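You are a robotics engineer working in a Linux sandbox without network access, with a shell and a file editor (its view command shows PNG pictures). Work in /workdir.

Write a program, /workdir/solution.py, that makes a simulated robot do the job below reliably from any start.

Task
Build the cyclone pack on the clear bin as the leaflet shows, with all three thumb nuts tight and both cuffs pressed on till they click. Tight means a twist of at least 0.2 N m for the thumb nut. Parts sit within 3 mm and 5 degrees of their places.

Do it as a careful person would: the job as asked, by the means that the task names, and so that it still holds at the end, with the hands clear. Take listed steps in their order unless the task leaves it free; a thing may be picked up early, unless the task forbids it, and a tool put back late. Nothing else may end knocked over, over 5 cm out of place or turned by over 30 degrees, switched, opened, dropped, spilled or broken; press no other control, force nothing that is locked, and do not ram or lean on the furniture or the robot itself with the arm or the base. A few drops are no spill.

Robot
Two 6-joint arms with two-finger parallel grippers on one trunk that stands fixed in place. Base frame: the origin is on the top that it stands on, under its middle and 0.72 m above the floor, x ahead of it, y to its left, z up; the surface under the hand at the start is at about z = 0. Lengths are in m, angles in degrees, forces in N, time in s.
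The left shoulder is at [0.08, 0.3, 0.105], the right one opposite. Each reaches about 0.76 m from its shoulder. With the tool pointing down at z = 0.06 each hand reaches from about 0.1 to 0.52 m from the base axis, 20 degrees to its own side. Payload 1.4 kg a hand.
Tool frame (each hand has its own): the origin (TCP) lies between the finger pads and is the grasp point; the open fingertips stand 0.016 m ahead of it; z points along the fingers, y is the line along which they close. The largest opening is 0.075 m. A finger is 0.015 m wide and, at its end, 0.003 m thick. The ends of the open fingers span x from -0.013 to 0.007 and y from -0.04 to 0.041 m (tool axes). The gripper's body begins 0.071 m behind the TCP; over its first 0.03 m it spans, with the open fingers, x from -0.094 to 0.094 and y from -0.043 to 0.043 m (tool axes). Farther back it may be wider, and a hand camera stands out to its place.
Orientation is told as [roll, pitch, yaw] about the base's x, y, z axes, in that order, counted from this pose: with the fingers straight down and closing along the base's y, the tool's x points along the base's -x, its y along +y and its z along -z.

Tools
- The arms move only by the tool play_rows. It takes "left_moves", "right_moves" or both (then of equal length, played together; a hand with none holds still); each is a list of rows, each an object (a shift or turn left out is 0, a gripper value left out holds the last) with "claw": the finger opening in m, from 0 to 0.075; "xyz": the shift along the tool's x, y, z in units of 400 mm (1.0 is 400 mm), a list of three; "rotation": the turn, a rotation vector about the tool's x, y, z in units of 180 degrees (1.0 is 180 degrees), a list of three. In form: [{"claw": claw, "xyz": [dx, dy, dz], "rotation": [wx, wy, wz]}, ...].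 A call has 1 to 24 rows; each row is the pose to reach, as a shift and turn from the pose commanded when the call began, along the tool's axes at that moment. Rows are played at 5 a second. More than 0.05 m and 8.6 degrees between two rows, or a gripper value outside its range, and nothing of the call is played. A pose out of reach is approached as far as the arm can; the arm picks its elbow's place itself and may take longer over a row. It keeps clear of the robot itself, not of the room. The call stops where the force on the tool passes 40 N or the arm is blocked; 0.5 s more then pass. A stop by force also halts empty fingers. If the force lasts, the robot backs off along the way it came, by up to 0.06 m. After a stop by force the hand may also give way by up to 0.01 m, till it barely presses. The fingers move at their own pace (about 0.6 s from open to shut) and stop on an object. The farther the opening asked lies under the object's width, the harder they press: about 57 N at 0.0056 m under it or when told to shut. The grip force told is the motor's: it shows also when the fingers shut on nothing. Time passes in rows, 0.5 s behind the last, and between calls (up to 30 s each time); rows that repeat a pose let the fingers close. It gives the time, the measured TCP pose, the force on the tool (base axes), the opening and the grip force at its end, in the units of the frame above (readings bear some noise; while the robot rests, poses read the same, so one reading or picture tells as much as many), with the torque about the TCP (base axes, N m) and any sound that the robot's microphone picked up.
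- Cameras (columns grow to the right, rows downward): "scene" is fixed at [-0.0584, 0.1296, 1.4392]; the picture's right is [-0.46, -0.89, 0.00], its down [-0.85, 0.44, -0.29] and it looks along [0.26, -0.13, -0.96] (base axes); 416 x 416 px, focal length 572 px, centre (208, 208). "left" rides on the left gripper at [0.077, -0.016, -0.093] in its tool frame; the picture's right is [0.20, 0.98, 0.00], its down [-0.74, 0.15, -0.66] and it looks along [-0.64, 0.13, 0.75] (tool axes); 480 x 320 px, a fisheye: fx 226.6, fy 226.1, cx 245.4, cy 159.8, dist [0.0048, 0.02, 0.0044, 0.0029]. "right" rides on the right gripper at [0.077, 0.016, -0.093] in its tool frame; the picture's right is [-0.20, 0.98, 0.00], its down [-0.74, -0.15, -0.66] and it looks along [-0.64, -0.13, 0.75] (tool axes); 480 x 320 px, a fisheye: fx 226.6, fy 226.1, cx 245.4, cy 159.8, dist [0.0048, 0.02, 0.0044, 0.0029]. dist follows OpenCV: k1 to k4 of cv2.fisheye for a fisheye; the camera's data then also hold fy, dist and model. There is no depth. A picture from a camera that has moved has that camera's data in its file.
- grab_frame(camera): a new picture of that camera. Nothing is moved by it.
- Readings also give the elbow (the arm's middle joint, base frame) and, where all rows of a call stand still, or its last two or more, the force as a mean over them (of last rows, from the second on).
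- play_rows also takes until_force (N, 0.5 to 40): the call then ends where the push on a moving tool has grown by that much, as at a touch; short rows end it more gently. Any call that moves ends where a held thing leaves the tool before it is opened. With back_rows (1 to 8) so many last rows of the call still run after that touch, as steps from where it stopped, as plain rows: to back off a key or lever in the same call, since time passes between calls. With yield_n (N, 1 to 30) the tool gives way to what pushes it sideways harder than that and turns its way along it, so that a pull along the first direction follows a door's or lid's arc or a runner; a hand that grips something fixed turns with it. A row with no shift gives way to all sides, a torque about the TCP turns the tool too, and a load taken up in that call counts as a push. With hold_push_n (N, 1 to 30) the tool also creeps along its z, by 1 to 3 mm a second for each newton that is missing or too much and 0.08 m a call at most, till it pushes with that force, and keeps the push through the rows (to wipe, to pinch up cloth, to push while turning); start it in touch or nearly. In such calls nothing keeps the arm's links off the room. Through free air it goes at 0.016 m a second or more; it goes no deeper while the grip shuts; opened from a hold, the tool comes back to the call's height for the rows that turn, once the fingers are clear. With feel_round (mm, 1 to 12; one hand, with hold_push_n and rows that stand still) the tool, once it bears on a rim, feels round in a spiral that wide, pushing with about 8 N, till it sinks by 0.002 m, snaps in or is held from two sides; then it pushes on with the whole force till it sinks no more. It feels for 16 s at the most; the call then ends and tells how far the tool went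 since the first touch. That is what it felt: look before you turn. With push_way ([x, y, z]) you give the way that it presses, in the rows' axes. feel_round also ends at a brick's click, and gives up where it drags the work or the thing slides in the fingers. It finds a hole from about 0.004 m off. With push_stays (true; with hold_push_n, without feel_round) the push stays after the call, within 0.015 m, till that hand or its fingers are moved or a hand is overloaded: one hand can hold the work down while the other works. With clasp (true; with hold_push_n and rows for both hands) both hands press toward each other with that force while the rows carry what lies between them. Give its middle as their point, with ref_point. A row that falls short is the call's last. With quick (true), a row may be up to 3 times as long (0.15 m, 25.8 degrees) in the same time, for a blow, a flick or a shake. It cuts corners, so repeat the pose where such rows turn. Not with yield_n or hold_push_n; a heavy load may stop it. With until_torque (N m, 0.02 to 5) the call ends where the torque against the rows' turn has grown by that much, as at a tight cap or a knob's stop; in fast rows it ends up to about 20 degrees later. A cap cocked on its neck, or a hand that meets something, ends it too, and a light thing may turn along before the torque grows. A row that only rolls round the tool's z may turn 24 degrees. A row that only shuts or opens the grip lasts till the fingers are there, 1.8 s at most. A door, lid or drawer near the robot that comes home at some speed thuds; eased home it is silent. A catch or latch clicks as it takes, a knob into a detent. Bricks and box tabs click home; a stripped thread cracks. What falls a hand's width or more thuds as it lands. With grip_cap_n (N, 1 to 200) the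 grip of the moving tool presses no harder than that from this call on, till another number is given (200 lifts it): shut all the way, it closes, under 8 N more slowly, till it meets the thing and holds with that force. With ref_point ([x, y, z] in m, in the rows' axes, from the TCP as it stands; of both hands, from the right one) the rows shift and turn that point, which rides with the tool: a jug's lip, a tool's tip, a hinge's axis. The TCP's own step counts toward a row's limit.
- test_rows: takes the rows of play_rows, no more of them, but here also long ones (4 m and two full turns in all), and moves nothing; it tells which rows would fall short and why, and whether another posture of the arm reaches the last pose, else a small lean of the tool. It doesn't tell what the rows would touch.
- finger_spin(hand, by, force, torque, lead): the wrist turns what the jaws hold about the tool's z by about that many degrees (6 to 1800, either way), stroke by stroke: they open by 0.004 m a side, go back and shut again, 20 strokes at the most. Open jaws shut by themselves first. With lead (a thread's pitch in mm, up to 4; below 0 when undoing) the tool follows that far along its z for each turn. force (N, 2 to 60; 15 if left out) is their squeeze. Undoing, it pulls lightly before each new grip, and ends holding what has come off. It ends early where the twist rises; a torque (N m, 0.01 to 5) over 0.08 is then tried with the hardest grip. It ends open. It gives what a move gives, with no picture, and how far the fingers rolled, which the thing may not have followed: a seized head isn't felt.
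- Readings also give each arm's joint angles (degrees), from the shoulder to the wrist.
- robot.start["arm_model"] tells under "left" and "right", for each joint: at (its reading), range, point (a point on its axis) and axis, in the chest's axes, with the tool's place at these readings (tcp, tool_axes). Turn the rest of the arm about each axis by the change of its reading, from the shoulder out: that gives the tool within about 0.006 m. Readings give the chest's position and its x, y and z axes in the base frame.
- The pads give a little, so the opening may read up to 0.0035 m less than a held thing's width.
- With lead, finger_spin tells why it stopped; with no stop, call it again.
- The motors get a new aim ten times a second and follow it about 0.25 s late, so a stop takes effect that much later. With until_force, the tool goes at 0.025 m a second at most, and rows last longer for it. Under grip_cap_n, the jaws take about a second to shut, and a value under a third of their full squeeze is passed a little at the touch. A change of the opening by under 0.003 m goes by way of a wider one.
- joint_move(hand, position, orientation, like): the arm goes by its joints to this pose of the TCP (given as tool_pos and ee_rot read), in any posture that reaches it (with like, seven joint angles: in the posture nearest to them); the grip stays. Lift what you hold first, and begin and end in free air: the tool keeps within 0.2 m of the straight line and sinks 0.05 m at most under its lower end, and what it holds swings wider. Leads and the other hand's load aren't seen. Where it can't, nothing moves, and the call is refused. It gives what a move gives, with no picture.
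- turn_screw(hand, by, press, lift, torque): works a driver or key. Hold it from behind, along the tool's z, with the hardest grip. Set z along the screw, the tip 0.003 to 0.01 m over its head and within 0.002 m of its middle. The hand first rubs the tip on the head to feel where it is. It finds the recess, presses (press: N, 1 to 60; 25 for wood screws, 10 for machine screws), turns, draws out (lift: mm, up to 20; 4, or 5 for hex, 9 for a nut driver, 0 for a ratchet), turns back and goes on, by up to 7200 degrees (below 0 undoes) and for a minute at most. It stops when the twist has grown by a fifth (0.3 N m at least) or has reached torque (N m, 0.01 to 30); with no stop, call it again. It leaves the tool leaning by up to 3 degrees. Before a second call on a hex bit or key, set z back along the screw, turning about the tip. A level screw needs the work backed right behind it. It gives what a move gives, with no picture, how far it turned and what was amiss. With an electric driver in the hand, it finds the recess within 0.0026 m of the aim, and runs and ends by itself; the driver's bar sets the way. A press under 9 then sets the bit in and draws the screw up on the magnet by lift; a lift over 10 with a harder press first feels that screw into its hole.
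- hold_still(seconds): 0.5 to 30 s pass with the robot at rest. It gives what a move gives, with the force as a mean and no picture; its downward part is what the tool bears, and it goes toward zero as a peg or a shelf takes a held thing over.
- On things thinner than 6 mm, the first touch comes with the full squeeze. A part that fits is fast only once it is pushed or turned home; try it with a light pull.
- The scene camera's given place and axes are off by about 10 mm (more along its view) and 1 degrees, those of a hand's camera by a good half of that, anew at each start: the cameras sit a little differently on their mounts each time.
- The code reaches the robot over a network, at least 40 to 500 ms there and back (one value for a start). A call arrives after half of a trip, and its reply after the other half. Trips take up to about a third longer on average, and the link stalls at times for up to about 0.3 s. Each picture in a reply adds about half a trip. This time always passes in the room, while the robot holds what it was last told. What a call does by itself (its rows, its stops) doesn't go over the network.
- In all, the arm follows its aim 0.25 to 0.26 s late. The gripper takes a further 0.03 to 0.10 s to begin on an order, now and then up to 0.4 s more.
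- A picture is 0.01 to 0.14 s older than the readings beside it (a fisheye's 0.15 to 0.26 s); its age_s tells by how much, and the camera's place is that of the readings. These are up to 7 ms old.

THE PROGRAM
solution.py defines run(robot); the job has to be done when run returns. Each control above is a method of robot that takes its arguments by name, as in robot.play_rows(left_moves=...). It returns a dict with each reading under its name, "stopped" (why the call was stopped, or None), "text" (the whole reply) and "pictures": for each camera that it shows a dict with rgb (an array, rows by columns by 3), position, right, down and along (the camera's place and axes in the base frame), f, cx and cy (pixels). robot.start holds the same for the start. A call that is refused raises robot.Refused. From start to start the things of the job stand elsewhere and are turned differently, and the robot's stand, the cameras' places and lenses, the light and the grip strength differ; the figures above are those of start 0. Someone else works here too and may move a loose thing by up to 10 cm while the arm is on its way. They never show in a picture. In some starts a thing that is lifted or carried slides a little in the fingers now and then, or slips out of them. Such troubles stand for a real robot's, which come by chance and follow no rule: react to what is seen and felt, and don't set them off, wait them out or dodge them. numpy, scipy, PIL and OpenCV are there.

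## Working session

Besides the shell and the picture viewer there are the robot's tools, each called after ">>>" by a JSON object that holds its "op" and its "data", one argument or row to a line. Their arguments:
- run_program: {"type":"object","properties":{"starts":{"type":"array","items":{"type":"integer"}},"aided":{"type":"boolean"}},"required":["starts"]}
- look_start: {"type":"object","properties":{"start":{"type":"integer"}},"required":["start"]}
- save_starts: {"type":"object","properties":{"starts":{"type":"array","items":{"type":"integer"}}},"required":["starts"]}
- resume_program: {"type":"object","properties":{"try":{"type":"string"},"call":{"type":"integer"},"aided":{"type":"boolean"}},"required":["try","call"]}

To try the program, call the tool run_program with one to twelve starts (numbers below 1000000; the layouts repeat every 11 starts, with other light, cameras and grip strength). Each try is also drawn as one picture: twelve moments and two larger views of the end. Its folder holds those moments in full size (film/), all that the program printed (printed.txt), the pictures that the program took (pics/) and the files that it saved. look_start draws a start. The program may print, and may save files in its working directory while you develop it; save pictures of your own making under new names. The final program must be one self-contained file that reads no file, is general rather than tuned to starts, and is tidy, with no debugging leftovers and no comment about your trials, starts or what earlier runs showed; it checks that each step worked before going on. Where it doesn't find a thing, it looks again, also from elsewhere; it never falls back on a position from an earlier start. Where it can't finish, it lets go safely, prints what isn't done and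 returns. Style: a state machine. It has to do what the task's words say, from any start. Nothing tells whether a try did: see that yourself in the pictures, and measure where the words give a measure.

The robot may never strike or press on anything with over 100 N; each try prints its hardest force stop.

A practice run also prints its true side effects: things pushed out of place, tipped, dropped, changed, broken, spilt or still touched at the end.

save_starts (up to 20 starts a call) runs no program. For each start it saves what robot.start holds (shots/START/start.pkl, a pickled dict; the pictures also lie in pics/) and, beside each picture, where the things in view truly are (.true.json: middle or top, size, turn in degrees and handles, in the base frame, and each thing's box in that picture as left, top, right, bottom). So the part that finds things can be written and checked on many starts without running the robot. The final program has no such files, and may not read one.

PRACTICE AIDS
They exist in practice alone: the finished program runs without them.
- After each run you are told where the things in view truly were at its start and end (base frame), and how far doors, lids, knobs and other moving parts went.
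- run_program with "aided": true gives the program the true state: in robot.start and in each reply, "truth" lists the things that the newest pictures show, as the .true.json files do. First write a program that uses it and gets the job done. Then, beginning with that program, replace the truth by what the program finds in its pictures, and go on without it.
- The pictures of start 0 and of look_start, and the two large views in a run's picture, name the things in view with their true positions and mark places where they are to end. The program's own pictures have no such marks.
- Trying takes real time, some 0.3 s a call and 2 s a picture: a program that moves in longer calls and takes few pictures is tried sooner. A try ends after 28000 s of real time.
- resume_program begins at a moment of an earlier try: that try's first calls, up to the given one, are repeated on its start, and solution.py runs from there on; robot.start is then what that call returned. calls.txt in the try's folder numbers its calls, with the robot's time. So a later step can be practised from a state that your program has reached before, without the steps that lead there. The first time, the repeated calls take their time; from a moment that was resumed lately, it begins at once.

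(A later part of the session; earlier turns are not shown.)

>>> {"op": "run_program", "data": {
  "starts": [23,24,25,26,27,28,29,30,31,32,33],
  "aided": true
}}

```text
start 23: the program ran to its end; ended at 1934 s after 908 calls; force stops 0; side effects: none; picture: runs/025_start23/film.png
truly, at the start (base frame, m): red dust tube middle [0.259, -0.048, 0.039], turned 137.0 degrees; mesh shroud middle [0.196, 0.1, 0.026], turned 84.0 degrees; black cone carrier middle [0.318, 0.277, 0.022], turned -90.0 degrees; purple cone middle [0.33, 0.147, 0.022], turned -44.0 degrees; purple cone middle [0.249, 0.028, 0.022], turned -55.0 degrees; purple cone middle [0.442, -0.149, 0.022], turned 79.0 degrees; purple cone middle [0.508, -0.246, 0.022], turned -80.0 degrees; purple cone middle [0.245, -0.319, 0.022], turned 25.0 degrees; purple cone middle [0.519, -0.199, 0.022], turned -142.0 degrees; orange gasket middle [0.474, 0.263, 0.008], turned -91.0 degrees; grey vortex plate middle [0.379, -0.266, 0.018], turned -88.0 degrees; white pleated filter middle [0.504, 0.052, 0.016], turned 94.0 degrees; blue foam sleeve middle [0.158, -0.005, 0.016], turned -45.0 degrees; purple filter lid middle [0.674, -0.255, 0.03], turned -38.0 degrees; thumb nut middle [0.098, 0.105, 0.008], turned 71.0 degrees; thumb nut middle [0.268, 0.113, 0.008], turned -50.0 degrees
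truly, at the end (base frame, m): black cone carrier middle [0.382, 0.0, 0.126], turned -90.0 degrees; orange gasket middle [0.381, 0.001, 0.131], turned -90.0 degrees; grey vortex plate middle [0.381, 0.0, 0.133], turned -90.0 degrees; purple filter lid middle [0.365, 0.011, 0.161], turned 30.0 degrees; thumb nut middle [0.335, -0.061, 0.144], turned -72.0 degrees; thumb nut middle [0.279, -0.023, 0.008], turned -13.0 degrees; thumb nut middle [0.335, 0.061, 0.144], turned -28.0 degrees; yellow outlet cuff middle [0.512, -0.113, 0.014], turned 102.0 degrees; green inlet cuff middle [0.289, 0.0, 0.08], turned 126.0 degrees; grey battery cover middle [0.258, -0.457, 0.011], turned -90.0 degrees; white side brush middle [0.353, -0.467, 0.007], turned -90.0 degrees; orange t-shirt middle [0.115, 0.534, 0.026]; blue battery pack middle [0.245, -0.567, 0.017], turned -90.0 degrees; orange drive module middle [0.345, -0.572, 0.03], turned -90.0 degrees; purple main brush middle [0.43, -0.502, 0.02], turned -90.0 degrees; folded grey t-shirt middle [0.395, 0.569, 0.031], turned -89.0 degrees
Done: red dust tube.
Done: green inlet cuff.
Done: mesh shroud.
Done: black cone carrier.
Setback: the purple cone slipped out of the fingers.
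Done: purple cone.
Done: purple cone.
Done: purple cone.
Done: purple cone.
Done: purple cone.
Done: purple cone.
Done: orange gasket.
Done: grey vortex plate.
Done: white pleated filter.
Done: blue foam sleeve.
Done: purple filter lid.
Setback: the thumb nut needs a new grip.
Setback: the thumb nut slipped out of the fingers.
Setback: the thumb nut is not in its place.
The nut took a twist of 0.50 N m.
Done: thumb nut.
The nut took a twist of 0.52 N m.
Done: thumb nut.
Setback: there is no way to bring the thumb nut to its place.
Setback: there is no way to bring the thumb nut to its place.
Setback: there is no way to bring the thumb nut to its place.
Setback: there is no way to bring the thumb nut to its place.
left: ['thumb nut', 'yellow outlet cuff']

start 24: the program ran to its end; ended at 847 s after 517 calls; force stops 0; side effects: none; picture: runs/025_start24/film.png
truly, at the start (base frame, m): red dust tube middle [0.22, -0.069, 0.039], turned -139.0 degrees; mesh shroud middle [0.475, 0.122, 0.026], turned 90.0 degrees; black cone carrier middle [0.219, 0.235, 0.022], turned 145.0 degrees; purple cone middle [0.132, -0.254, 0.022], turned 113.0 degrees; purple cone middle [0.237, 0.035, 0.022], turned 166.0 degrees; purple cone middle [0.161, 0.07, 0.022], turned -155.0 degrees; purple cone middle [0.315, -0.253, 0.022], turned 170.0 degrees; purple cone middle [0.144, -0.095, 0.022], turned -68.0 degrees; purple cone middle [0.261, -0.308, 0.022], turned 111.0 degrees; orange gasket middle [0.431, 0.342, 0.008], turned -169.0 degrees; grey vortex plate middle [0.426, -0.277, 0.018], turned -92.0 degrees; white pleated filter middle [0.235, -0.244, 0.016], turned 26.0 degrees; blue foam sleeve middle [0.5, -0.046, 0.016], turned -135.0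 degrees; purple filter lid middle [0.59, -0.239, 0.03], turned -7.0 degrees; thumb nut middle [0.351, -0.101, 0.008], turned 53.0 degrees; thumb nut middle [0.502, 0.052, 0.008], turned -93.0 degrees
truly, at the end (base frame, m): red dust tube middle [0.191, 0.118, 0.02], turned 63.0 degrees; mesh shroud middle [0.475, 0.122, 0.026], turned 90.0 degrees; black cone carrier middle [0.219, 0.235, 0.022], turned 145.0 degrees; purple cone middle [0.132, -0.254, 0.022], turned 113.0 degrees; purple cone middle [0.217, -0.003, 0.01], turned 141.0 degrees; purple cone middle [0.153, 0.039, 0.022], turned -155.0 degrees; purple cone middle [0.315, -0.253, 0.022], turned 170.0 degrees; purple cone middle [0.144, -0.095, 0.022], turned -68.0 degrees; purple cone middle [0.261, -0.308, 0.022], turned 111.0 degrees; orange gasket middle [0.431, 0.342, 0.008], turned -169.0 degrees; grey vortex plate middle [0.426, -0.277, 0.018], turned -92.0 degrees; white pleated filter middle [0.235, -0.244, 0.016], turned 26.0 degrees; blue foam sleeve middle [0.5, -0.046, 0.016], turned -135.0 degrees; purple filter lid middle [0.59, -0.239, 0.03], turned -7.0 degrees; thumb nut middle [0.351, -0.101, 0.008], turned 53.0 degrees; thumb nut middle [0.502, 0.052, 0.008], turned -93.0 degrees
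Setback: the red dust tube slipped out of the fingers.
Setback: the red dust tube needs a new grip.
Setback: the purple cone needs a new grip.
Setback: there is no way to bring the red dust tube to its place.
Setback: there is no way to bring the red dust tube to its place.
Setback: the purple cone needs a new grip.
Setback: there is no way to bring the red dust tube to its place.
left: ['red dust tube', 'green inlet cuff', 'mesh shroud', 'black cone carrier', 'purple cone', 'purple cone', 'purple cone', 'purple cone', 'purple cone', 'purple cone', 'orange gasket', 'grey vortex plate', 'white pleated filter', 'blue foam sleeve', 'purple filter lid', 'thumb nut', 'thumb nut', 'thumb nut', 'yellow outlet cuff']

start 25: the program ran to its end; ended at 2614 s after 1207 calls; force stops 0; side effects: none; picture: runs/025_start25/film.png
truly, at the start (base frame, m): red dust tube middle [0.162, 0.144, 0.039], turned 137.0 degrees; mesh shroud middle [0.128, -0.087, 0.026], turned 125.0 degrees; black cone carrier middle [0.289, 0.282, 0.022], turned -76.0 degrees; purple cone middle [0.192, -0.218, 0.022], turned -130.0 degrees; purple cone middle [0.499, 0.126, 0.022], turned -86.0 degrees; purple cone middle [0.35, 0.147, 0.022], turned 44.0 degrees; purple cone middle [0.359, 0.087, 0.022], turned 16.0 degrees; purple cone middle [0.248, 0.046, 0.022], turned -156.0 degrees; purple cone middle [0.45, 0.123, 0.022], turned -42.0 degrees; orange gasket middle [0.474, 0.253, 0.008], turned -95.0 degrees; grey vortex plate middle [0.435, -0.264, 0.018], turned -90.0 degrees; white pleated filter middle [0.308, -0.273, 0.016], turned -43.0 degrees; blue foam sleeve middle [0.401, -0.139, 0.016], turned -107.0 degrees; purple filter lid middle [0.623, -0.277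, 0.03], turned -23.0 degrees; thumb nut middle [0.278, 0.115, 0.008], turned 106.0 degrees; thumb nut middle [0.514, -0.032, 0.008], turned -17.0 degrees
truly, at the end (base frame, m): black cone carrier middle [0.381, 0.0, 0.125], turned -90.0 degrees; purple cone middle [0.337, -0.02, 0.101], turned 28.0 degrees; orange gasket middle [0.381, 0.0, 0.131], turned -90.0 degrees; grey vortex plate middle [0.381, 0.0, 0.133], turned -89.0 degrees; purple filter lid middle [0.365, 0.009, 0.161], turned 30.0 degrees; thumb nut middle [0.335, 0.061, 0.144], turned -75.0 degrees; thumb nut middle [0.335, -0.061, 0.144], turned -74.0 degrees; thumb nut middle [0.44, 0.0, 0.144], turned 13.0 degrees; yellow outlet cuff middle [0.371, 0.0, 0.195], turned 16.0 degrees; green inlet cuff middle [0.289, 0.0, 0.08], turned 71.0 degrees; grey battery cover middle [0.258, -0.457, 0.011], turned -90.0 degrees; white side brush middle [0.353, -0.467, 0.007], turned -90.0 degrees; orange t-shirt middle [0.115, 0.534, 0.026]; blue battery pack middle [0.245, -0.567, 0.017], turned -90.0 degrees; orange drive module middle [0.345, -0.572, 0.03], turned -90.0 degrees; folded grey t-shirt middle [0.395, 0.569, 0.031], turned -89.0 degrees
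Setback: the red dust tube needs a new grip.
Done: red dust tube.
Setback: the green inlet cuff slipped out of the fingers.
Done: green inlet cuff.
Done: mesh shroud.
Done: black cone carrier.
Done: purple cone.
Done: purple cone.
Done: purple cone.
Done: purple cone.
Done: purple cone.
Done: purple cone.
Done: orange gasket.
Done: grey vortex plate.
Done: white pleated filter.
Setback: the blue foam sleeve slipped out of the fingers.
Setback: the blue foam sleeve is not in its place.
Done: blue foam sleeve.
Done: purple filter lid.
Setback: the thumb nut needs a new grip.
The nut took a twist of 0.56 N m.
Done: thumb nut.
Setback: the thumb nut is not where it was.
The nut took a twist of 0.47 N m.
Done: thumb nut.
The nut took a twist of 0.53 N m.
Done: thumb nut.
The nut took a twist of 0.49 N m.
The nut took a twist of 0.47 N m.
Setback: the yellow outlet cuff needs a new grip.
Done: yellow outlet cuff.
left: []

start 26: the program ran to its end; ended at 1027 s after 532 calls; force stops 0; side effects: none; picture: runs/025_start26/film.png
truly, at the start (base frame, m): red dust tube middle [0.21, 0.024, 0.039], turned -12.0 degrees; mesh shroud middle [0.37, 0.128, 0.026], turned -69.0 degrees; black cone carrier middle [0.278, 0.324, 0.022], turned 1.0 degrees; purple cone middle [0.111, 0.154, 0.022], turned -33.0 degrees; purple cone middle [0.069, -0.087, 0.022], turned 117.0 degrees; purple cone middle [0.17, -0.278, 0.022], turned 25.0 degrees; purple cone middle [0.246, 0.1, 0.022], turned 137.0 degrees; purple cone middle [0.143, -0.07, 0.022], turned 92.0 degrees; purple cone middle [0.041, -0.159, 0.022], turned -43.0 degrees; orange gasket middle [0.465, 0.263, 0.008], turned -3.0 degrees; grey vortex plate middle [0.398, -0.246, 0.018],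 turned -89.0 degrees; white pleated filter middle [0.265, 0.21, 0.016], turned -138.0 degrees; blue foam sleeve middle [0.4, -0.128, 0.016], turned -168.0 degrees; purple filter lid middle [0.631, -0.265, 0.03], turned 179.0 degrees; thumb nut middle [0.495, 0.055, 0.008], turned 126.0 degrees; thumb nut middle [0.526, -0.108, 0.008], turned -15.0 degrees
truly, at the end (base frame, m): red dust tube middle [0.37, -0.001, 0.053], turned 17.0 degrees; mesh shroud middle [0.369, 0.0, 0.066], turned -69.0 degrees; black cone carrier middle [0.395, -0.025, 0.126], turned -97.0 degrees; purple cone middle [0.111, 0.154, 0.022], turned -33.0 degrees; purple cone middle [0.069, -0.087, 0.022], turned 117.0 degrees; purple cone middle [0.17, -0.278, 0.022], turned 25.0 degrees; purple cone middle [0.246, 0.1, 0.022], turned 137.0 degrees; purple cone middle [0.143, -0.07, 0.022], turned 92.0 degrees; purple cone middle [0.041, -0.159, 0.022], turned -43.0 degrees; orange gasket middle [0.465, 0.263, 0.008], turned -3.0 degrees; grey vortex plate middle [0.398, -0.246, 0.018], turned -89.0 degrees; white pleated filter middle [0.265, 0.21, 0.016], turned -138.0 degrees; blue foam sleeve middle [0.4, -0.128, 0.016], turned -168.0 degrees; purple filter lid middle [0.631, -0.265, 0.03], turned 179.0 degrees; thumb nut middle [0.495, 0.055, 0.008], turned 126.0 degrees; thumb nut middle [0.526, -0.108, 0.008], turned -15.0 degrees
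Setback: the red dust tube is not where it was.
Done: red dust tube.
Done: green inlet cuff.
Done: mesh shroud.
Setback: the black cone carrier slipped out of the fingers.
Setback: the black cone carrier is not in its place.
Setback: the black cone carrier is not to be seen.
Setback: the black cone carrier is not to be seen.
Setback: the black cone carrier is not to be seen.
left: ['black cone carrier', 'purple cone', 'purple cone', 'purple cone', 'purple cone', 'purple cone', 'purple cone', 'orange gasket', 'grey vortex plate', 'white pleated filter', 'blue foam sleeve', 'purple filter lid', 'thumb nut', 'thumb nut', 'thumb nut', 'yellow outlet cuff']

start 27: the program ran to its end; ended at 678 s after 280 calls; force stops 0; side effects: none; picture: runs/025_start27/film.png
truly, at the start (base frame, m): red dust tube middle [0.212, 0.108, 0.039], turned 66.0 degrees; mesh shroud middle [0.333, 0.15, 0.026], turned -91.0 degrees; black cone carrier middle [0.26, 0.296, 0.022], turned -58.0 degrees; purple cone middle [0.276, 0.041, 0.022], turned 177.0 degrees; purple cone middle [0.081, -0.055, 0.022], turned -167.0 degrees; purple cone middle [0.114, -0.104, 0.022], turned -161.0 degrees; purple cone middle [0.489, 0.013, 0.022], turned 10.0 degrees; purple cone middle [0.342, -0.341, 0.022], turned 120.0 degrees; purple cone middle [0.487, -0.107, 0.022], turned -117.0 degrees; orange gasket middle [0.462, 0.213, 0.008], turned -86.0 degrees; grey vortex plate middle [0.382, -0.235, 0.018], turned -94.0 degrees; white pleated filter middle [0.396, -0.119, 0.016], turned -94.0 degrees; blue foam sleeve middle [0.212, -0.055, 0.016], turned -127.0 degrees; purple filter lid middle [0.598, -0.256, 0.03], turned -165.0 degrees; thumb nut middle [0.517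, -0.054, 0.008], turned 103.0 degrees; thumb nut middle [0.33, -0.12, 0.008], turned -120.0 degrees
truly, at the end (base frame, m): red dust tube middle [0.37, 0.0, 0.053], turned 52.0 degrees; mesh shroud middle [0.516, -0.078, 0.027], turned -117.0 degrees; black cone carrier middle [0.26, 0.296, 0.022], turned -58.0 degrees; purple cone middle [0.276, 0.041, 0.022], turned 177.0 degrees; purple cone middle [0.081, -0.055, 0.022], turned -167.0 degrees; purple cone middle [0.114, -0.104, 0.022], turned -161.0 degrees; purple cone middle [0.483, 0.072, 0.022], turned 54.0 degrees; purple cone middle [0.342, -0.341, 0.022], turned 120.0 degrees; purple cone middle [0.498, -0.114, 0.01], turned -139.0 degrees; orange gasket middle [0.462, 0.213, 0.008], turned -86.0 degrees; grey vortex plate middle [0.382, -0.235, 0.018], turned -94.0 degrees; white pleated filter middle [0.396, -0.119, 0.016], turned -94.0 degrees; blue foam sleeve middle [0.212, -0.055, 0.016], turned -127.0 degrees; purple filter lid middle [0.598, -0.256, 0.03], turned -165.0 degrees; thumb nut middle [0.54, -0.044, 0.008], turned 129.0 degrees; thumb nut middle [0.33, -0.12, 0.008], turned -120.0 degrees
Done: red dust tube.
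Setback: the green inlet cuff needs a new grip.
Done: green inlet cuff.
Setback: the mesh shroud slipped out of the fingers.
Setback: the purple cone needs a new grip.
Setback: there is no way to bring the mesh shroud to its place.
Setback: there is no way to bring the mesh shroud to its place.
Setback: there is no way to bring the mesh shroud to its place.
left: ['mesh shroud', 'black cone carrier', 'purple cone', 'purple cone', 'purple cone', 'purple cone', 'purple cone', 'purple cone', 'orange gasket', 'grey vortex plate', 'white pleated filter', 'blue foam sleeve', 'purple filter lid', 'thumb nut', 'thumb nut', 'thumb nut', 'yellow outlet cuff']

start 28: the program ran to its end; ended at 1482 s after 742 calls; force stops 0; side effects: none; picture: runs/025_start28/film.png
truly, at the start (base frame, m): red dust tube middle [0.272, 0.125, 0.039], turned -179.0 degrees; mesh shroud middle [0.441, 0.103, 0.026], turned 28.0 degrees; black cone carrier middle [0.213, 0.271, 0.022], turned 98.0 degrees; purple cone middle [0.238, 0.067, 0.022], turned -53.0 degrees; purple cone middle [0.227, 0.011, 0.022], turned -126.0 degrees; purple cone middle [0.218, -0.305, 0.022], turned 176.0 degrees; purple cone middle [0.107, -0.152, 0.022], turned 47.0 degrees; orange gasket middle [0.463, 0.246, 0.008], turned -100.0 degrees; grey vortex plate middle [0.398, -0.235, 0.018], turned -99.0 degrees; white pleated filter middle [0.48, -0.11, 0.016], turned -93.0 degrees; blue foam sleeve middle [0.506, -0.025, 0.016], turned -151.0 degrees; purple filter lid middle [0.587, -0.247, 0.03], turned -163.0 degrees; thumb nut middle [0.523, 0.07, 0.008], turned 79.0 degrees; thumb nut middle [0.511, 0.118, 0.008], turned -88.0 degrees; green inlet cuff middle [0.101,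 0.03, 0.018], turned 112.0 degrees; white side brush middle [0.353, -0.467, 0.007], turned -90.0 degrees
truly, at the end (base frame, m): red dust tube middle [0.37, 0.001, 0.053], turned 165.0 degrees; mesh shroud middle [0.37, 0.0, 0.066], turned -62.0 degrees; black cone carrier middle [0.365, 0.009, 0.126], turned 30.0 degrees; purple cone middle [0.338, -0.02, 0.101], turned -16.0 degrees; purple cone middle [0.403, 0.018, 0.101], turned -68.0 degrees; purple cone middle [0.371, 0.038, 0.101], turned -144.0 degrees; purple cone middle [0.338, 0.018, 0.101], turned -156.0 degrees; purple cone middle [0.403, -0.019, 0.101], turned 93.0 degrees; orange gasket middle [0.404, -0.04, 0.128], turned -25.0 degrees; grey vortex plate middle [0.398, -0.235, 0.018], turned -99.0 degrees; white pleated filter middle [0.48, -0.11, 0.016], turned -93.0 degrees; blue foam sleeve middle [0.506, -0.025, 0.016], turned -151.0 degrees; purple filter lid middle [0.587, -0.247, 0.03], turned -163.0 degrees; thumb nut middle [0.126, 0.082, 0.008], turned -76.0 degrees; thumb nut middle [0.523, 0.07, 0.008], turned 79.0 degrees; thumb nut middle [0.511, 0.118, 0.008], turned -88.0 degrees
Done: red dust tube.
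Done: green inlet cuff.
Setback: the mesh shroud needs a new grip.
Done: mesh shroud.
Done: black cone carrier.
Done: purple cone.
Done: purple cone.
Done: purple cone.
Done: purple cone.
Done: purple cone.
Done: purple cone.
Setback: the orange gasket slipped out of the fingers.
Setback: the orange gasket is not in its place.
Setback: the orange gasket is not to be seen.
Setback: the orange gasket is not to be seen.
Setback: the orange gasket is not to be seen.
left: ['orange gasket', 'grey vortex plate', 'white pleated filter', 'blue foam sleeve', 'purple filter lid', 'thumb nut', 'thumb nut', 'thumb nut', 'yellow outlet cuff']

start 29: the program ran to its end; ended at 1615 s after 817 calls; force stops 0; side effects: none; picture: runs/025_start29/film.png
truly, at the start (base frame, m): red dust tube middle [0.332, 0.13, 0.039], turned 93.0 degrees; mesh shroud middle [0.471, -0.123, 0.026], turned -9.0 degrees; black cone carrier middle [0.26, 0.253, 0.022], turned -174.0 degrees; purple cone middle [0.139, 0.028, 0.022], turned -161.0 degrees; purple cone middle [0.172, 0.137, 0.022], turned -143.0 degrees; purple cone middle [0.183, -0.025, 0.022], turned -155.0 degrees; purple cone middle [0.497, -0.048, 0.022], turned 169.0 degrees; purple cone middle [0.271, 0.12, 0.022], turned -52.0 degrees; orange gasket middle [0.459, 0.294, 0.008], turned -160.0 degrees; grey vortex plate middle [0.416, -0.262, 0.018], turned 95.0 degrees; white pleated filter middle [0.191, -0.263, 0.016], turned 24.0 degrees; blue foam sleeve middle [0.104, -0.046, 0.016], turned 56.0 degrees; purple filter lid middle [0.601, -0.271, 0.03], turned -90.0 degrees; thumb nut middle [0.393, -0.136, 0.008], turned -142.0 degrees; thumb nut middle [0.493, 0.003, 0.008], turned -130.0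 degrees; thumb nut middle [0.408, 0.148, 0.008], turned 95.0 degrees
truly, at the end (base frame, m): red dust tube middle [0.371, 0.0, 0.053], turned 73.0 degrees; mesh shroud middle [0.37, 0.0, 0.066], turned 20.0 degrees; black cone carrier middle [0.365, -0.01, 0.126], turned 150.0 degrees; purple cone middle [0.338, -0.019, 0.101], turned 167.0 degrees; purple cone middle [0.338, 0.019, 0.101], turned -67.0 degrees; orange gasket middle [0.365, -0.009, 0.131], turned 150.0 degrees; grey vortex plate middle [0.365, -0.009, 0.133], turned 150.0 degrees; white pleated filter middle [0.383, 0.006, 0.157], turned 87.0 degrees; blue foam sleeve middle [0.104, -0.046, 0.016], turned 56.0 degrees; purple filter lid middle [0.601, -0.271, 0.03], turned -90.0 degrees; thumb nut middle [0.393, -0.136, 0.008], turned -142.0 degrees; thumb nut middle [0.408, 0.148, 0.008], turned 95.0 degrees; yellow outlet cuff middle [0.256, -0.047, 0.014], turned -117.0 degrees; green inlet cuff middle [0.289, 0.0, 0.08], turned -157.0 degrees; grey battery cover middle [0.258, -0.457, 0.011], turned -90.0 degrees; white side brush middle [0.353, -0.467, 0.007], turned -90.0 degrees
Done: red dust tube.
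Done: green inlet cuff.
Done: mesh shroud.
Done: black cone carrier.
Setback: the purple cone needs a new grip.
Done: purple cone.
Done: purple cone.
Done: purple cone.
Done: purple cone.
Done: purple cone.
Done: purple cone.
Done: orange gasket.
Setback: the grey vortex plate slipped out of the fingers.
Done: grey vortex plate.
Setback: the white pleated filter slipped out of the fingers.
Setback: the white pleated filter is not in its place.
Setback: the white pleated filter is not to be seen.
Setback: the white pleated filter is not to be seen.
Setback: the white pleated filter is not to be seen.
left: ['white pleated filter', 'blue foam sleeve', 'purple filter lid', 'thumb nut', 'thumb nut', 'thumb nut', 'yellow outlet cuff']

start 30: the program ran to its end; ended at 2102 s after 963 calls; force stops 0; side effects: none; picture: runs/025_start30/film.png
truly, at the start (base frame, m): red dust tube middle [0.296, 0.146, 0.039], turned 73.0 degrees; mesh shroud middle [0.364, -0.121, 0.026], turned -91.0 degrees; black cone carrier middle [0.27, 0.267, 0.022], turned 171.0 degrees; purple cone middle [0.279, -0.316, 0.022], turned 123.0 degrees; purple cone middle [0.516, 0.095, 0.022], turned 62.0 degrees; purple cone middle [0.447, 0.135, 0.022], turned 82.0 degrees; purple cone middle [0.236, -0.008, 0.022], turned -139.0 degrees; purple cone middle [0.193, -0.114, 0.022], turned 167.0 degrees; purple cone middle [0.514, -0.036, 0.022], turned -61.0 degrees; orange gasket middle [0.46, 0.263, 0.008], turned -90.0 degrees; grey vortex plate middle [0.398, -0.272, 0.018], turned -178.0 degrees; white pleated filter middle [0.115, 0.05, 0.016], turned 45.0 degrees; blue foam sleeve middle [0.443, -0.147, 0.016], turned -83.0 degrees; purple filter lid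 middle [0.58, -0.255, 0.03], turned 163.0 degrees; thumb nut middle [0.398, 0.109, 0.008], turned -178.0 degrees; thumb nut middle [0.225, 0.084, 0.008], turned 141.0 degrees
truly, at the end (base frame, m): red dust tube middle [0.37, 0.0, 0.053], turned 58.0 degrees; mesh shroud middle [0.371, 0.001, 0.066], turned -166.0 degrees; black cone carrier middle [0.381, 0.0, 0.126], turned -90.0 degrees; purple cone middle [0.338, -0.019, 0.101], turned -161.0 degrees; purple cone middle [0.338, 0.019, 0.101], turned 52.0 degrees; orange gasket middle [0.381, 0.0, 0.131], turned -90.0 degrees; grey vortex plate middle [0.382, 0.0, 0.133], turned -90.0 degrees; purple filter lid middle [0.364, -0.009, 0.161], turned 150.0 degrees; thumb nut middle [0.335, 0.061, 0.144], turned 99.0 degrees; thumb nut middle [0.731, -0.305, 0.008], turned -76.0 degrees; thumb nut middle [0.335, -0.061, 0.144], turned 80.0 degrees; yellow outlet cuff middle [0.096, -0.071, 0.014], turned -21.0 degrees; green inlet cuff middle [0.289, 0.0, 0.08], turned -83.0 degrees; grey battery cover middle [0.258, -0.457, 0.011], turned -90.0 degrees; white side brush middle [0.353, -0.467, 0.007], turned -90.0 degrees; blue battery pack middle [0.245, -0.567, 0.017], turned -90.0 degrees
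Done: red dust tube.
Done: green inlet cuff.
Done: mesh shroud.
Setback: the black cone carrier needs a new grip.
Done: black cone carrier.
Done: purple cone.
Done: purple cone.
Done: purple cone.
Done: purple cone.
Done: purple cone.
Done: purple cone.
Done: orange gasket.
Done: grey vortex plate.
Done: white pleated filter.
Done: blue foam sleeve.
Done: purple filter lid.
Setback: the thumb nut slipped out of the fingers.
Setback: the thumb nut is not in its place.
The nut took a twist of 0.46 N m.
Done: thumb nut.
The nut took a twist of 0.52 N m.
Done: thumb nut.
Setback: there is no way to bring the thumb nut to its place.
Setback: there is no way to bring the thumb nut to its place.
Setback: there is no way to bring the thumb nut to its place.
Setback: there is no way to bring the thumb nut to its place.
left: ['thumb nut', 'yellow outlet cuff']

start 31: the program ran to its end; ended at 1445 s after 878 calls; force stops 0; side effects: none; picture: runs/025_start31/film.png
truly, at the start (base frame, m): red dust tube middle [0.113, 0.075, 0.039], turned 95.0 degrees; mesh shroud middle [0.276, 0.152, 0.026], turned 149.0 degrees; black cone carrier middle [0.207, 0.28, 0.022], turned 94.0 degrees; purple cone middle [0.203, 0.146, 0.022], turned -7.0 degrees; purple cone middle [0.228, -0.071, 0.022], turned 174.0 degrees; purple cone middle [0.52, -0.209, 0.022], turned 84.0 degrees; purple cone middle [0.518, -0.261, 0.022], turned -175.0 degrees; purple cone middle [0.188, 0.027, 0.022], turned 10.0 degrees; orange gasket middle [0.42, 0.28, 0.008], turned 25.0 degrees; grey vortex plate middle [0.416, -0.245, 0.018], turned -90.0 degrees; white pleated filter middle [0.353, -0.125, 0.016], turned 161.0 degrees; blue foam sleeve middle [0.457,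 -0.123, 0.016], turned -81.0 degrees; purple filter lid middle [0.637, -0.262, 0.03], turned -110.0 degrees; thumb nut middle [0.248, 0.037, 0.008], turned -127.0 degrees; thumb nut middle [0.486, 0.029, 0.008], turned -9.0 degrees; thumb nut middle [0.524, -0.077, 0.008], turned -168.0 degrees
truly, at the end (base frame, m): red dust tube middle [0.37, 0.0, 0.053], turned 50.0 degrees; mesh shroud middle [0.369, 0.001, 0.066], turned 134.0 degrees; black cone carrier middle [0.365, -0.01, 0.126], turned 150.0 degrees; purple cone middle [0.37, -0.038, 0.101], turned -36.0 degrees; purple cone middle [0.37, 0.039, 0.101], turned -172.0 degrees; purple cone middle [0.338, -0.019, 0.101], turned 128.0 degrees; purple cone middle [0.404, 0.02, 0.101], turned -130.0 degrees; purple cone middle [0.338, 0.019, 0.101], turned 24.0 degrees; purple cone middle [0.404, -0.019, 0.101], turned 79.0 degrees; orange gasket middle [0.365, 0.01, 0.131], turned 30.0 degrees; grey vortex plate middle [0.382, 0.0, 0.133], turned -90.0 degrees; white pleated filter middle [0.37, 0.0, 0.147], turned -169.0 degrees; blue foam sleeve middle [0.37, 0.0, 0.147], turned -81.0 degrees; purple filter lid middle [0.637, -0.262, 0.03], turned -110.0 degrees; thumb nut middle [0.248, 0.037, 0.008], turned -127.0 degrees; thumb nut middle [0.524, -0.077, 0.008], turned -168.0 degrees
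Done: red dust tube.
Setback: the green inlet cuff needs a new grip.
Done: green inlet cuff.
Done: mesh shroud.
Done: black cone carrier.
Setback: the purple cone is not where it was.
Done: purple cone.
Done: purple cone.
Done: purple cone.
Done: purple cone.
Done: purple cone.
Done: purple cone.
Done: orange gasket.
Done: grey vortex plate.
Done: white pleated filter.
Done: blue foam sleeve.
Setback: the purple filter lid is not where it was.
Setback: the purple filter lid is not where it was.
Setback: the purple filter lid is not where it was.
Setback: the purple filter lid is not where it was.
Setback: the purple filter lid is not where it was.
Setback: the purple filter lid is not where it was.
Setback: the purple filter lid is not where it was.
Setback: the purple filter lid is not where it was.
Setback: the purple filter lid is not where it was.
Setback: the purple filter lid is not where it was.
Setback: the purple filter lid is not where it was.
Setback: the purple filter lid is not where it was.
Setback: the purple filter lid is not where it was.
Setback: the purple filter lid is not where it was.
Setback: the purple filter lid is not where it was.
Setback: the purple filter lid is not where it was.
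Setback: the purple filter lid is not where it was.
left: ['purple filter lid', 'thumb nut', 'thumb nut', 'thumb nut', 'yellow outlet cuff']

start 32: the program ran to its end; ended at 2341 s after 1313 calls; force stops 0; side effects: none; picture: runs/025_start32/film.png
truly, at the start (base frame, m): red dust tube middle [0.474, 0.218, 0.039], turned -118.0 degrees; mesh shroud middle [0.287, 0.142, 0.026], turned 161.0 degrees; black cone carrier middle [0.318, 0.267, 0.022], turned -85.0 degrees; purple cone middle [0.125, -0.216, 0.022], turned -37.0 degrees; purple cone middle [0.528, -0.05, 0.022], turned -138.0 degrees; purple cone middle [0.17, -0.153, 0.022], turned -22.0 degrees; purple cone middle [0.461, -0.12, 0.022], turned 136.0 degrees; purple cone middle [0.481, -0.344, 0.022], turned -4.0 degrees; purple cone middle [0.395, 0.141, 0.022], turned -92.0 degrees; orange gasket middle [0.479, 0.335, 0.008], turned 0.0 degrees; grey vortex plate middle [0.417, -0.236, 0.018], turned -90.0 degrees; white pleated filter middle [0.182, -0.081, 0.016], turned 99.0 degrees; blue foam sleeve middle [0.178, 0.044, 0.016], turned 118.0 degrees; purple filter lid middle [0.607, -0.243, 0.03], turned 41.0 degrees; thumb nut middle [0.106, 0.051, 0.008], turned 101.0 degrees; thumb nut middle [0.484, 0.053, 0.008], turned 162.0 degrees
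truly, at the end (base frame, m): red dust tube middle [0.371, 0.0, 0.053], turned -149.0 degrees; mesh shroud middle [0.371, 0.0, 0.066], turned 146.0 degrees; black cone carrier middle [0.381, 0.001, 0.126], turned -90.0 degrees; purple cone middle [0.402, -0.018, 0.101], turned 52.0 degrees; purple cone middle [0.403, 0.021, 0.101], turned -123.0 degrees; purple cone middle [0.336, 0.02, 0.101], turned 37.0 degrees; purple cone middle [0.337, -0.018, 0.101], turned 152.0 degrees; purple cone middle [0.37, -0.037, 0.101], turned 41.0 degrees; purple cone middle [0.372, 0.032, 0.119], turned 162.0 degrees; orange gasket middle [0.479, 0.335, 0.008], turned 0.0 degrees; grey vortex plate middle [0.417, -0.236, 0.018], turned -90.0 degrees; white pleated filter middle [0.182, -0.081, 0.016], turned 99.0 degrees; blue foam sleeve middle [0.178, 0.044, 0.016], turned 118.0 degrees; purple filter lid middle [0.607, -0.243, 0.03], turned 41.0 degrees; thumb nut middle [0.106, 0.051, 0.008], turned 101.0 degrees; thumb nut middle [0.484, 0.053, 0.008], turned 162.0 degrees
Done: red dust tube.
Done: green inlet cuff.
Done: mesh shroud.
Done: black cone carrier.
Setback: the purple cone slipped out of the fingers.
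Setback: the purple cone is not in its place.
The purple cone sticks 20 mm above its seat.
The purple cone sticks 20 mm above its seat.
The purple cone sticks 20 mm above its seat.
The purple cone sticks 20 mm above its seat.
The purple cone sticks 20 mm above its seat.
The purple cone sticks 20 mm above its seat.
The purple cone sticks 20 mm above its seat.
The purple cone sticks 20 mm above its seat.
Setback: the purple cone does not go in.
Setback: the purple cone needs a new grip.
The purple cone sticks 19 mm above its seat.
The purple cone sticks 19 mm above its seat.
The purple cone sticks 19 mm above its seat.
The purple cone sticks 19 mm above its seat.
The purple cone sticks 19 mm above its seat.
The purple cone sticks 20 mm above its seat.
The purple cone sticks 19 mm above its seat.
The purple cone sticks 20 mm above its seat.
Setback: the purple cone does not go in.
Setback: the purple cone needs a new grip.
The purple cone sticks 19 mm above its seat.
The purple cone sticks 18 mm above its seat.
The purple cone sticks 19 mm above its seat.
The purple cone sticks 18 mm above its seat.
The purple cone sticks 18 mm above its seat.
The purple cone sticks 19 mm above its seat.
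The purple cone sticks 18 mm above its seat.
The purple cone sticks 17 mm above its seat.
Setback: the purple cone does not go in.
Setback: the purple cone needs a new grip.
Done: purple cone.
Done: purple cone.
Done: purple cone.
Done: purple cone.
Setback: the fingers did not get hold of the purple cone.
Setback: the purple cone needs a new grip.
Done: purple cone.
Setback: the purple cone is not to be seen.
Setback: the purple cone is not to be seen.
Setback: the purple cone is not to be seen.
Setback: the purple cone is not to be seen.
left: ['purple cone', 'orange gasket', 'grey vortex plate', 'white pleated filter', 'blue foam sleeve', 'purple filter lid', 'thumb nut', 'thumb nut', 'thumb nut', 'yellow outlet cuff']

start 33: the program ran to its end; ended at 1720 s after 919 calls; force stops 0; side effects: none; picture: runs/025_start33/film.png
truly, at the start (base frame, m): red dust tube middle [0.243, 0.09, 0.039], turned -56.0 degrees; mesh shroud middle [0.147, 0.116, 0.026], turned 93.0 degrees; black cone carrier middle [0.256, 0.241, 0.022], turned -174.0 degrees; purple cone middle [0.373, -0.118, 0.022], turned 17.0 degrees; purple cone middle [0.243, -0.34, 0.022], turned 123.0 degrees; purple cone middle [0.237, -0.285, 0.022], turned 178.0 degrees; purple cone middle [0.487, -0.354, 0.022], turned -19.0 degrees; orange gasket middle [0.476, 0.255, 0.008], turned -90.0 degrees; grey vortex plate middle [0.416, -0.245, 0.018], turned -90.0 degrees; white pleated filter middle [0.15, -0.078, 0.016], turned 153.0 degrees; blue foam sleeve middle [0.131, 0.013, 0.016], turned 73.0 degrees; purple filter lid middle [0.571, -0.216, 0.03], turned 86.0 degrees; thumb nut middle [0.334, 0.092, 0.008], turned 107.0 degrees; thumb nut middle [0.53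, -0.003, 0.008], turned -124.0 degrees; thumb nut middle [0.366, 0.244, 0.008], turned -178.0 degrees; yellow outlet cuff middle [0.186, -0.3, 0.014], turned -89.0 degrees
truly, at the end (base frame, m): red dust tube middle [0.37, 0.0, 0.053], turned -70.0 degrees; mesh shroud middle [0.369, -0.001, 0.066], turned 63.0 degrees; black cone carrier middle [0.364, -0.009, 0.126], turned 150.0 degrees; purple cone middle [0.37, -0.037, 0.101], turned -133.0 degrees; purple cone middle [0.337, -0.018, 0.101], turned -93.0 degrees; orange gasket middle [0.381, 0.0, 0.131], turned -90.0 degrees; grey vortex plate middle [0.487, 0.168, 0.018], turned 27.0 degrees; white pleated filter middle [0.15, -0.078, 0.016], turned 153.0 degrees; blue foam sleeve middle [0.131, 0.013, 0.016], turned 73.0 degrees; purple filter lid middle [0.571, -0.216, 0.03], turned 86.0 degrees; thumb nut middle [0.334, 0.092, 0.008], turned 107.0 degrees; thumb nut middle [0.53, -0.003, 0.008], turned -124.0 degrees; yellow outlet cuff middle [0.186, -0.3, 0.014], turned -89.0 degrees; green inlet cuff middle [0.289, 0.0, 0.08], turned -10.0 degrees; grey battery cover middle [0.258, -0.457, 0.011], turned -90.0 degrees; white side brush middle [0.353, -0.467, 0.007], turned -90.0 degrees
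Setback: the red dust tube needs a new grip.
Done: red dust tube.
Done: green inlet cuff.
Done: mesh shroud.
Setback: the black cone carrier is not where it was.
Setback: the black cone carrier needs a new grip.
Done: black cone carrier.
Setback: the purple cone needs a new grip.
Done: purple cone.
Done: purple cone.
Done: purple cone.
Done: purple cone.
Done: purple cone.
Setback: the purple cone needs a new grip.
Done: purple cone.
Done: orange gasket.
Setback: the grey vortex plate slipped out of the fingers.
Setback: the grey vortex plate is not to be seen.
Setback: the grey vortex plate is not to be seen.
Setback: the grey vortex plate is not to be seen.
Setback: the grey vortex plate is not to be seen.
left: ['grey vortex plate', 'white pleated filter', 'blue foam sleeve', 'purple filter lid', 'thumb nut', 'thumb nut', 'thumb nut', 'yellow outlet cuff']
```

```bash
cd /workdir; wc -l src/*.py; cat mk.sh; ls runs | tail -15; cat dev/dv.py
```

```text
   382 src/a_base.py
   226 src/c_fit.py
   231 src/c_gauge.py
   200 src/d_parts.py
   263 src/d_search.py
   213 src/e_arm.py
   258 src/f_plan.py
   620 src/g_job.py
  2393 total
#!/bin/bash
# usage: mk.sh tail-file "python assignments"
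cat src/*.py dev/t_common.py $1 > solution.py; echo -e "$2" >> solution.py; python3 -m py_compile solution.py
024_start19
024_start20
024_start21
024_start22
025_start23
025_start24
025_start25
025_start26
025_start27
025_start28
025_start29
025_start30
025_start31
025_start32
025_start33
import os,glob,pickle,sys
os.environ['OPENBLAS_NUM_THREADS']='1'
for f in sorted(glob.glob('/workdir/src/*.py')): exec(compile(open(f).read(),f,'exec'),globals())
np.set_printoptions(suppress=True,linewidth=200)
def oldviews(path,chains=None):
    log=pickle.load(open(path,'rb'));st=log[0][2]
    chains=chains or {h:Chain(st['arm_model'][h],np.array(st['chest position'])) for h in HANDS}
    V=[];last=st;dr={h:np.zeros(6) for h in HANDS}
    for k,c,r in log:
        if k!='pic':
            for h in HANDS:
                d=read_joints(r,h)-read_joints(last,h); dr[h]=np.where(abs(d)>0.004,np.sign(d),dr[h])
            last=r;continue
        if c!='scene': V.append(View(r['pictures'][c],c,chains[c],read_joints(last,c),dr[c],last[c+'_opening']))
    return st,chains,V
def oldmasks(V):
    masks={}
    for h in HANDS:
        g=np.array([cv2.cvtColor(v.rgb,cv2.COLOR_RGB2GRAY) for v in V if v.hand==h])
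        masks[h]=cv2.erode((np.percentile(g,85,axis=0)>95).astype(np.uint8),np.ones((9,9),np.uint8))
    return masks
class Crop:
    """upright pinhole crop around a point"""
    def __init__(s,v,c,half,n=400):
        s.v=v;s.c=np.array(c,float);e=v.T[:3,3];s.D=norm(s.c-e);z=(s.c-e)/s.D;x=np.cross(z,UP);x/=norm(x);y=np.cross(z,x)
        s.R=np.c_[x,y,z];s.n=n;s.k=n/2/half
        g=(np.arange(n)-n/2+0.5)/s.k;P=s.c+g[None,:,None]*x+g[:,None,None]*y
        uv=v.project(P).astype(np.float32);s.im=cv2.remap(v.rgb[:,:,::-1],uv[...,0],uv[...,1],cv2.INTER_CUBIC)
        s.el=np.degrees(np.arcsin(-z[2]))
    def px(s,P):
        X=(np.asarray(P)-s.v.T[:3,3])@s.R;return X[...,:2]/X[...,2:]*s.D*s.k+s.n/2-0.5
    def dots(s,P,col=(0,255,0),r=0):
        for u in s.px(P).reshape(-1,2):
            if abs(u).max()<5000: cv2.circle(s.im,(int(round(u[0])),int(round(u[1]))),r,col,-1)
    def gamma(s,g): s.im=(255*(s.im/255.)**g).astype(np.uint8)
    def text(s,t): cv2.putText(s.im,t,(3,14),0,0.45,(0,255,255),1)
def sheet(ims,cols,out='/workdir/v/a.png'):
    ims=list(ims);H=max(i.shape[0] for i in ims);W=max(i.shape[1] for i in ims)
    ims=[cv2.copyMakeBorder(i,0,H-i.shape[0],0,W-i.shape[1],0) for i in ims]
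    while len(ims)%cols: ims.append(ims[0]*0)
    cv2.imwrite(out,np.vstack([np.hstack(ims[i:i+cols]) for i in range(0,len(ims),cols)]))
exec(open('/workdir/dev/t_common.py').read())
def survey(n,run='020'):
    arms,V,TR=load(f'/workdir/runs/{run}_start{n}/log.pkl');W=[]
    for a in arms.values(): a.chain.errors=Chain.ERROR_MEAN.copy()
    for v in V: v.recalibrate()
    for t in TR:
        K=[k for k in KN.values() if k.name==t['name']]
        if K:
            T=pose([*t['centre'][:2],0],yaw_turn(t['yaw']+90));T=T@pose([-0.0111*(K[0].period==120),0,0])
            if not any(w.kind is K[0] and norm(w.T[:3,3]-T[:3,3])<0.004 for w in W): W.append(Thing(K[0],T))
    return arms,V,W
num=lambda f:int(''.join(c for c in os.path.basename(f) if c.isdigit()))
def first_state(run,n):
    f=min(glob.glob(f'/workdir/runs/{run}_start{n}/state*.pkl'),key=num);c,_,job=load(f);V=[]
    for g in sorted(glob.glob(f'/workdir/runs/{run}_start{n}/views/*.pkl'),key=num):
        if num(g)<=c:
            v=load(g)[2];v.chain=job.rig.arms[v.hand].chain;v.recalibrate();V.append(v)
    return job,V
def state_at(run,n,c):
    f=min((f for f in glob.glob(f'/workdir/runs/{run}_start{n}/state*.pkl') if num(f)>=c),key=num);return load(f)[2]
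def views_in(run,n,a,b,job=None):
    V=[]
    for g in sorted(glob.glob(f'/workdir/runs/{run}_start{n}/views/*.pkl'),key=num):
        if a<=num(g)<=b:
            v=load(g)[2];v.call=num(g)
            if job: v.chain=job.rig.arms[v.hand].chain;v.recalibrate()
            V.append(v)
    return V
def overlay(v,kind,T,half=None,n=200):
    C=Crop(v,apply(T,UP*kind.height/2),half or max(kind.radius*1.5,kind.height*0.8),n);C.gamma(0.8)
    p,_=kind.shape.edges(apply(inverse(T),v.T[:3,3]));p=apply(T,p);C.dots(p[~hidden_by([(kind.shape,T)],p,v.T[:3,3])]);C.text(str(getattr(v,'call','')));return C.im
def nearest(V,p,k):
    p=np.array(p,float);return sorted([v for v in V if v.shows(p[None])[0]],key=lambda v:norm(v.T[:3,3]-p))[:k]
def refresh(job):
    """brings an old checkpoint up to date with the source"""
    R=job.room;F=R.fixtures[7:];R.fixtures=Room().fixtures
    for t in R.things: t.kind=next(k for k in COUNTS if k.name==t.kind.name)
    R.add_leaflet(np.c_[F[:,:2],F[:,5]-0.02]);return R
```

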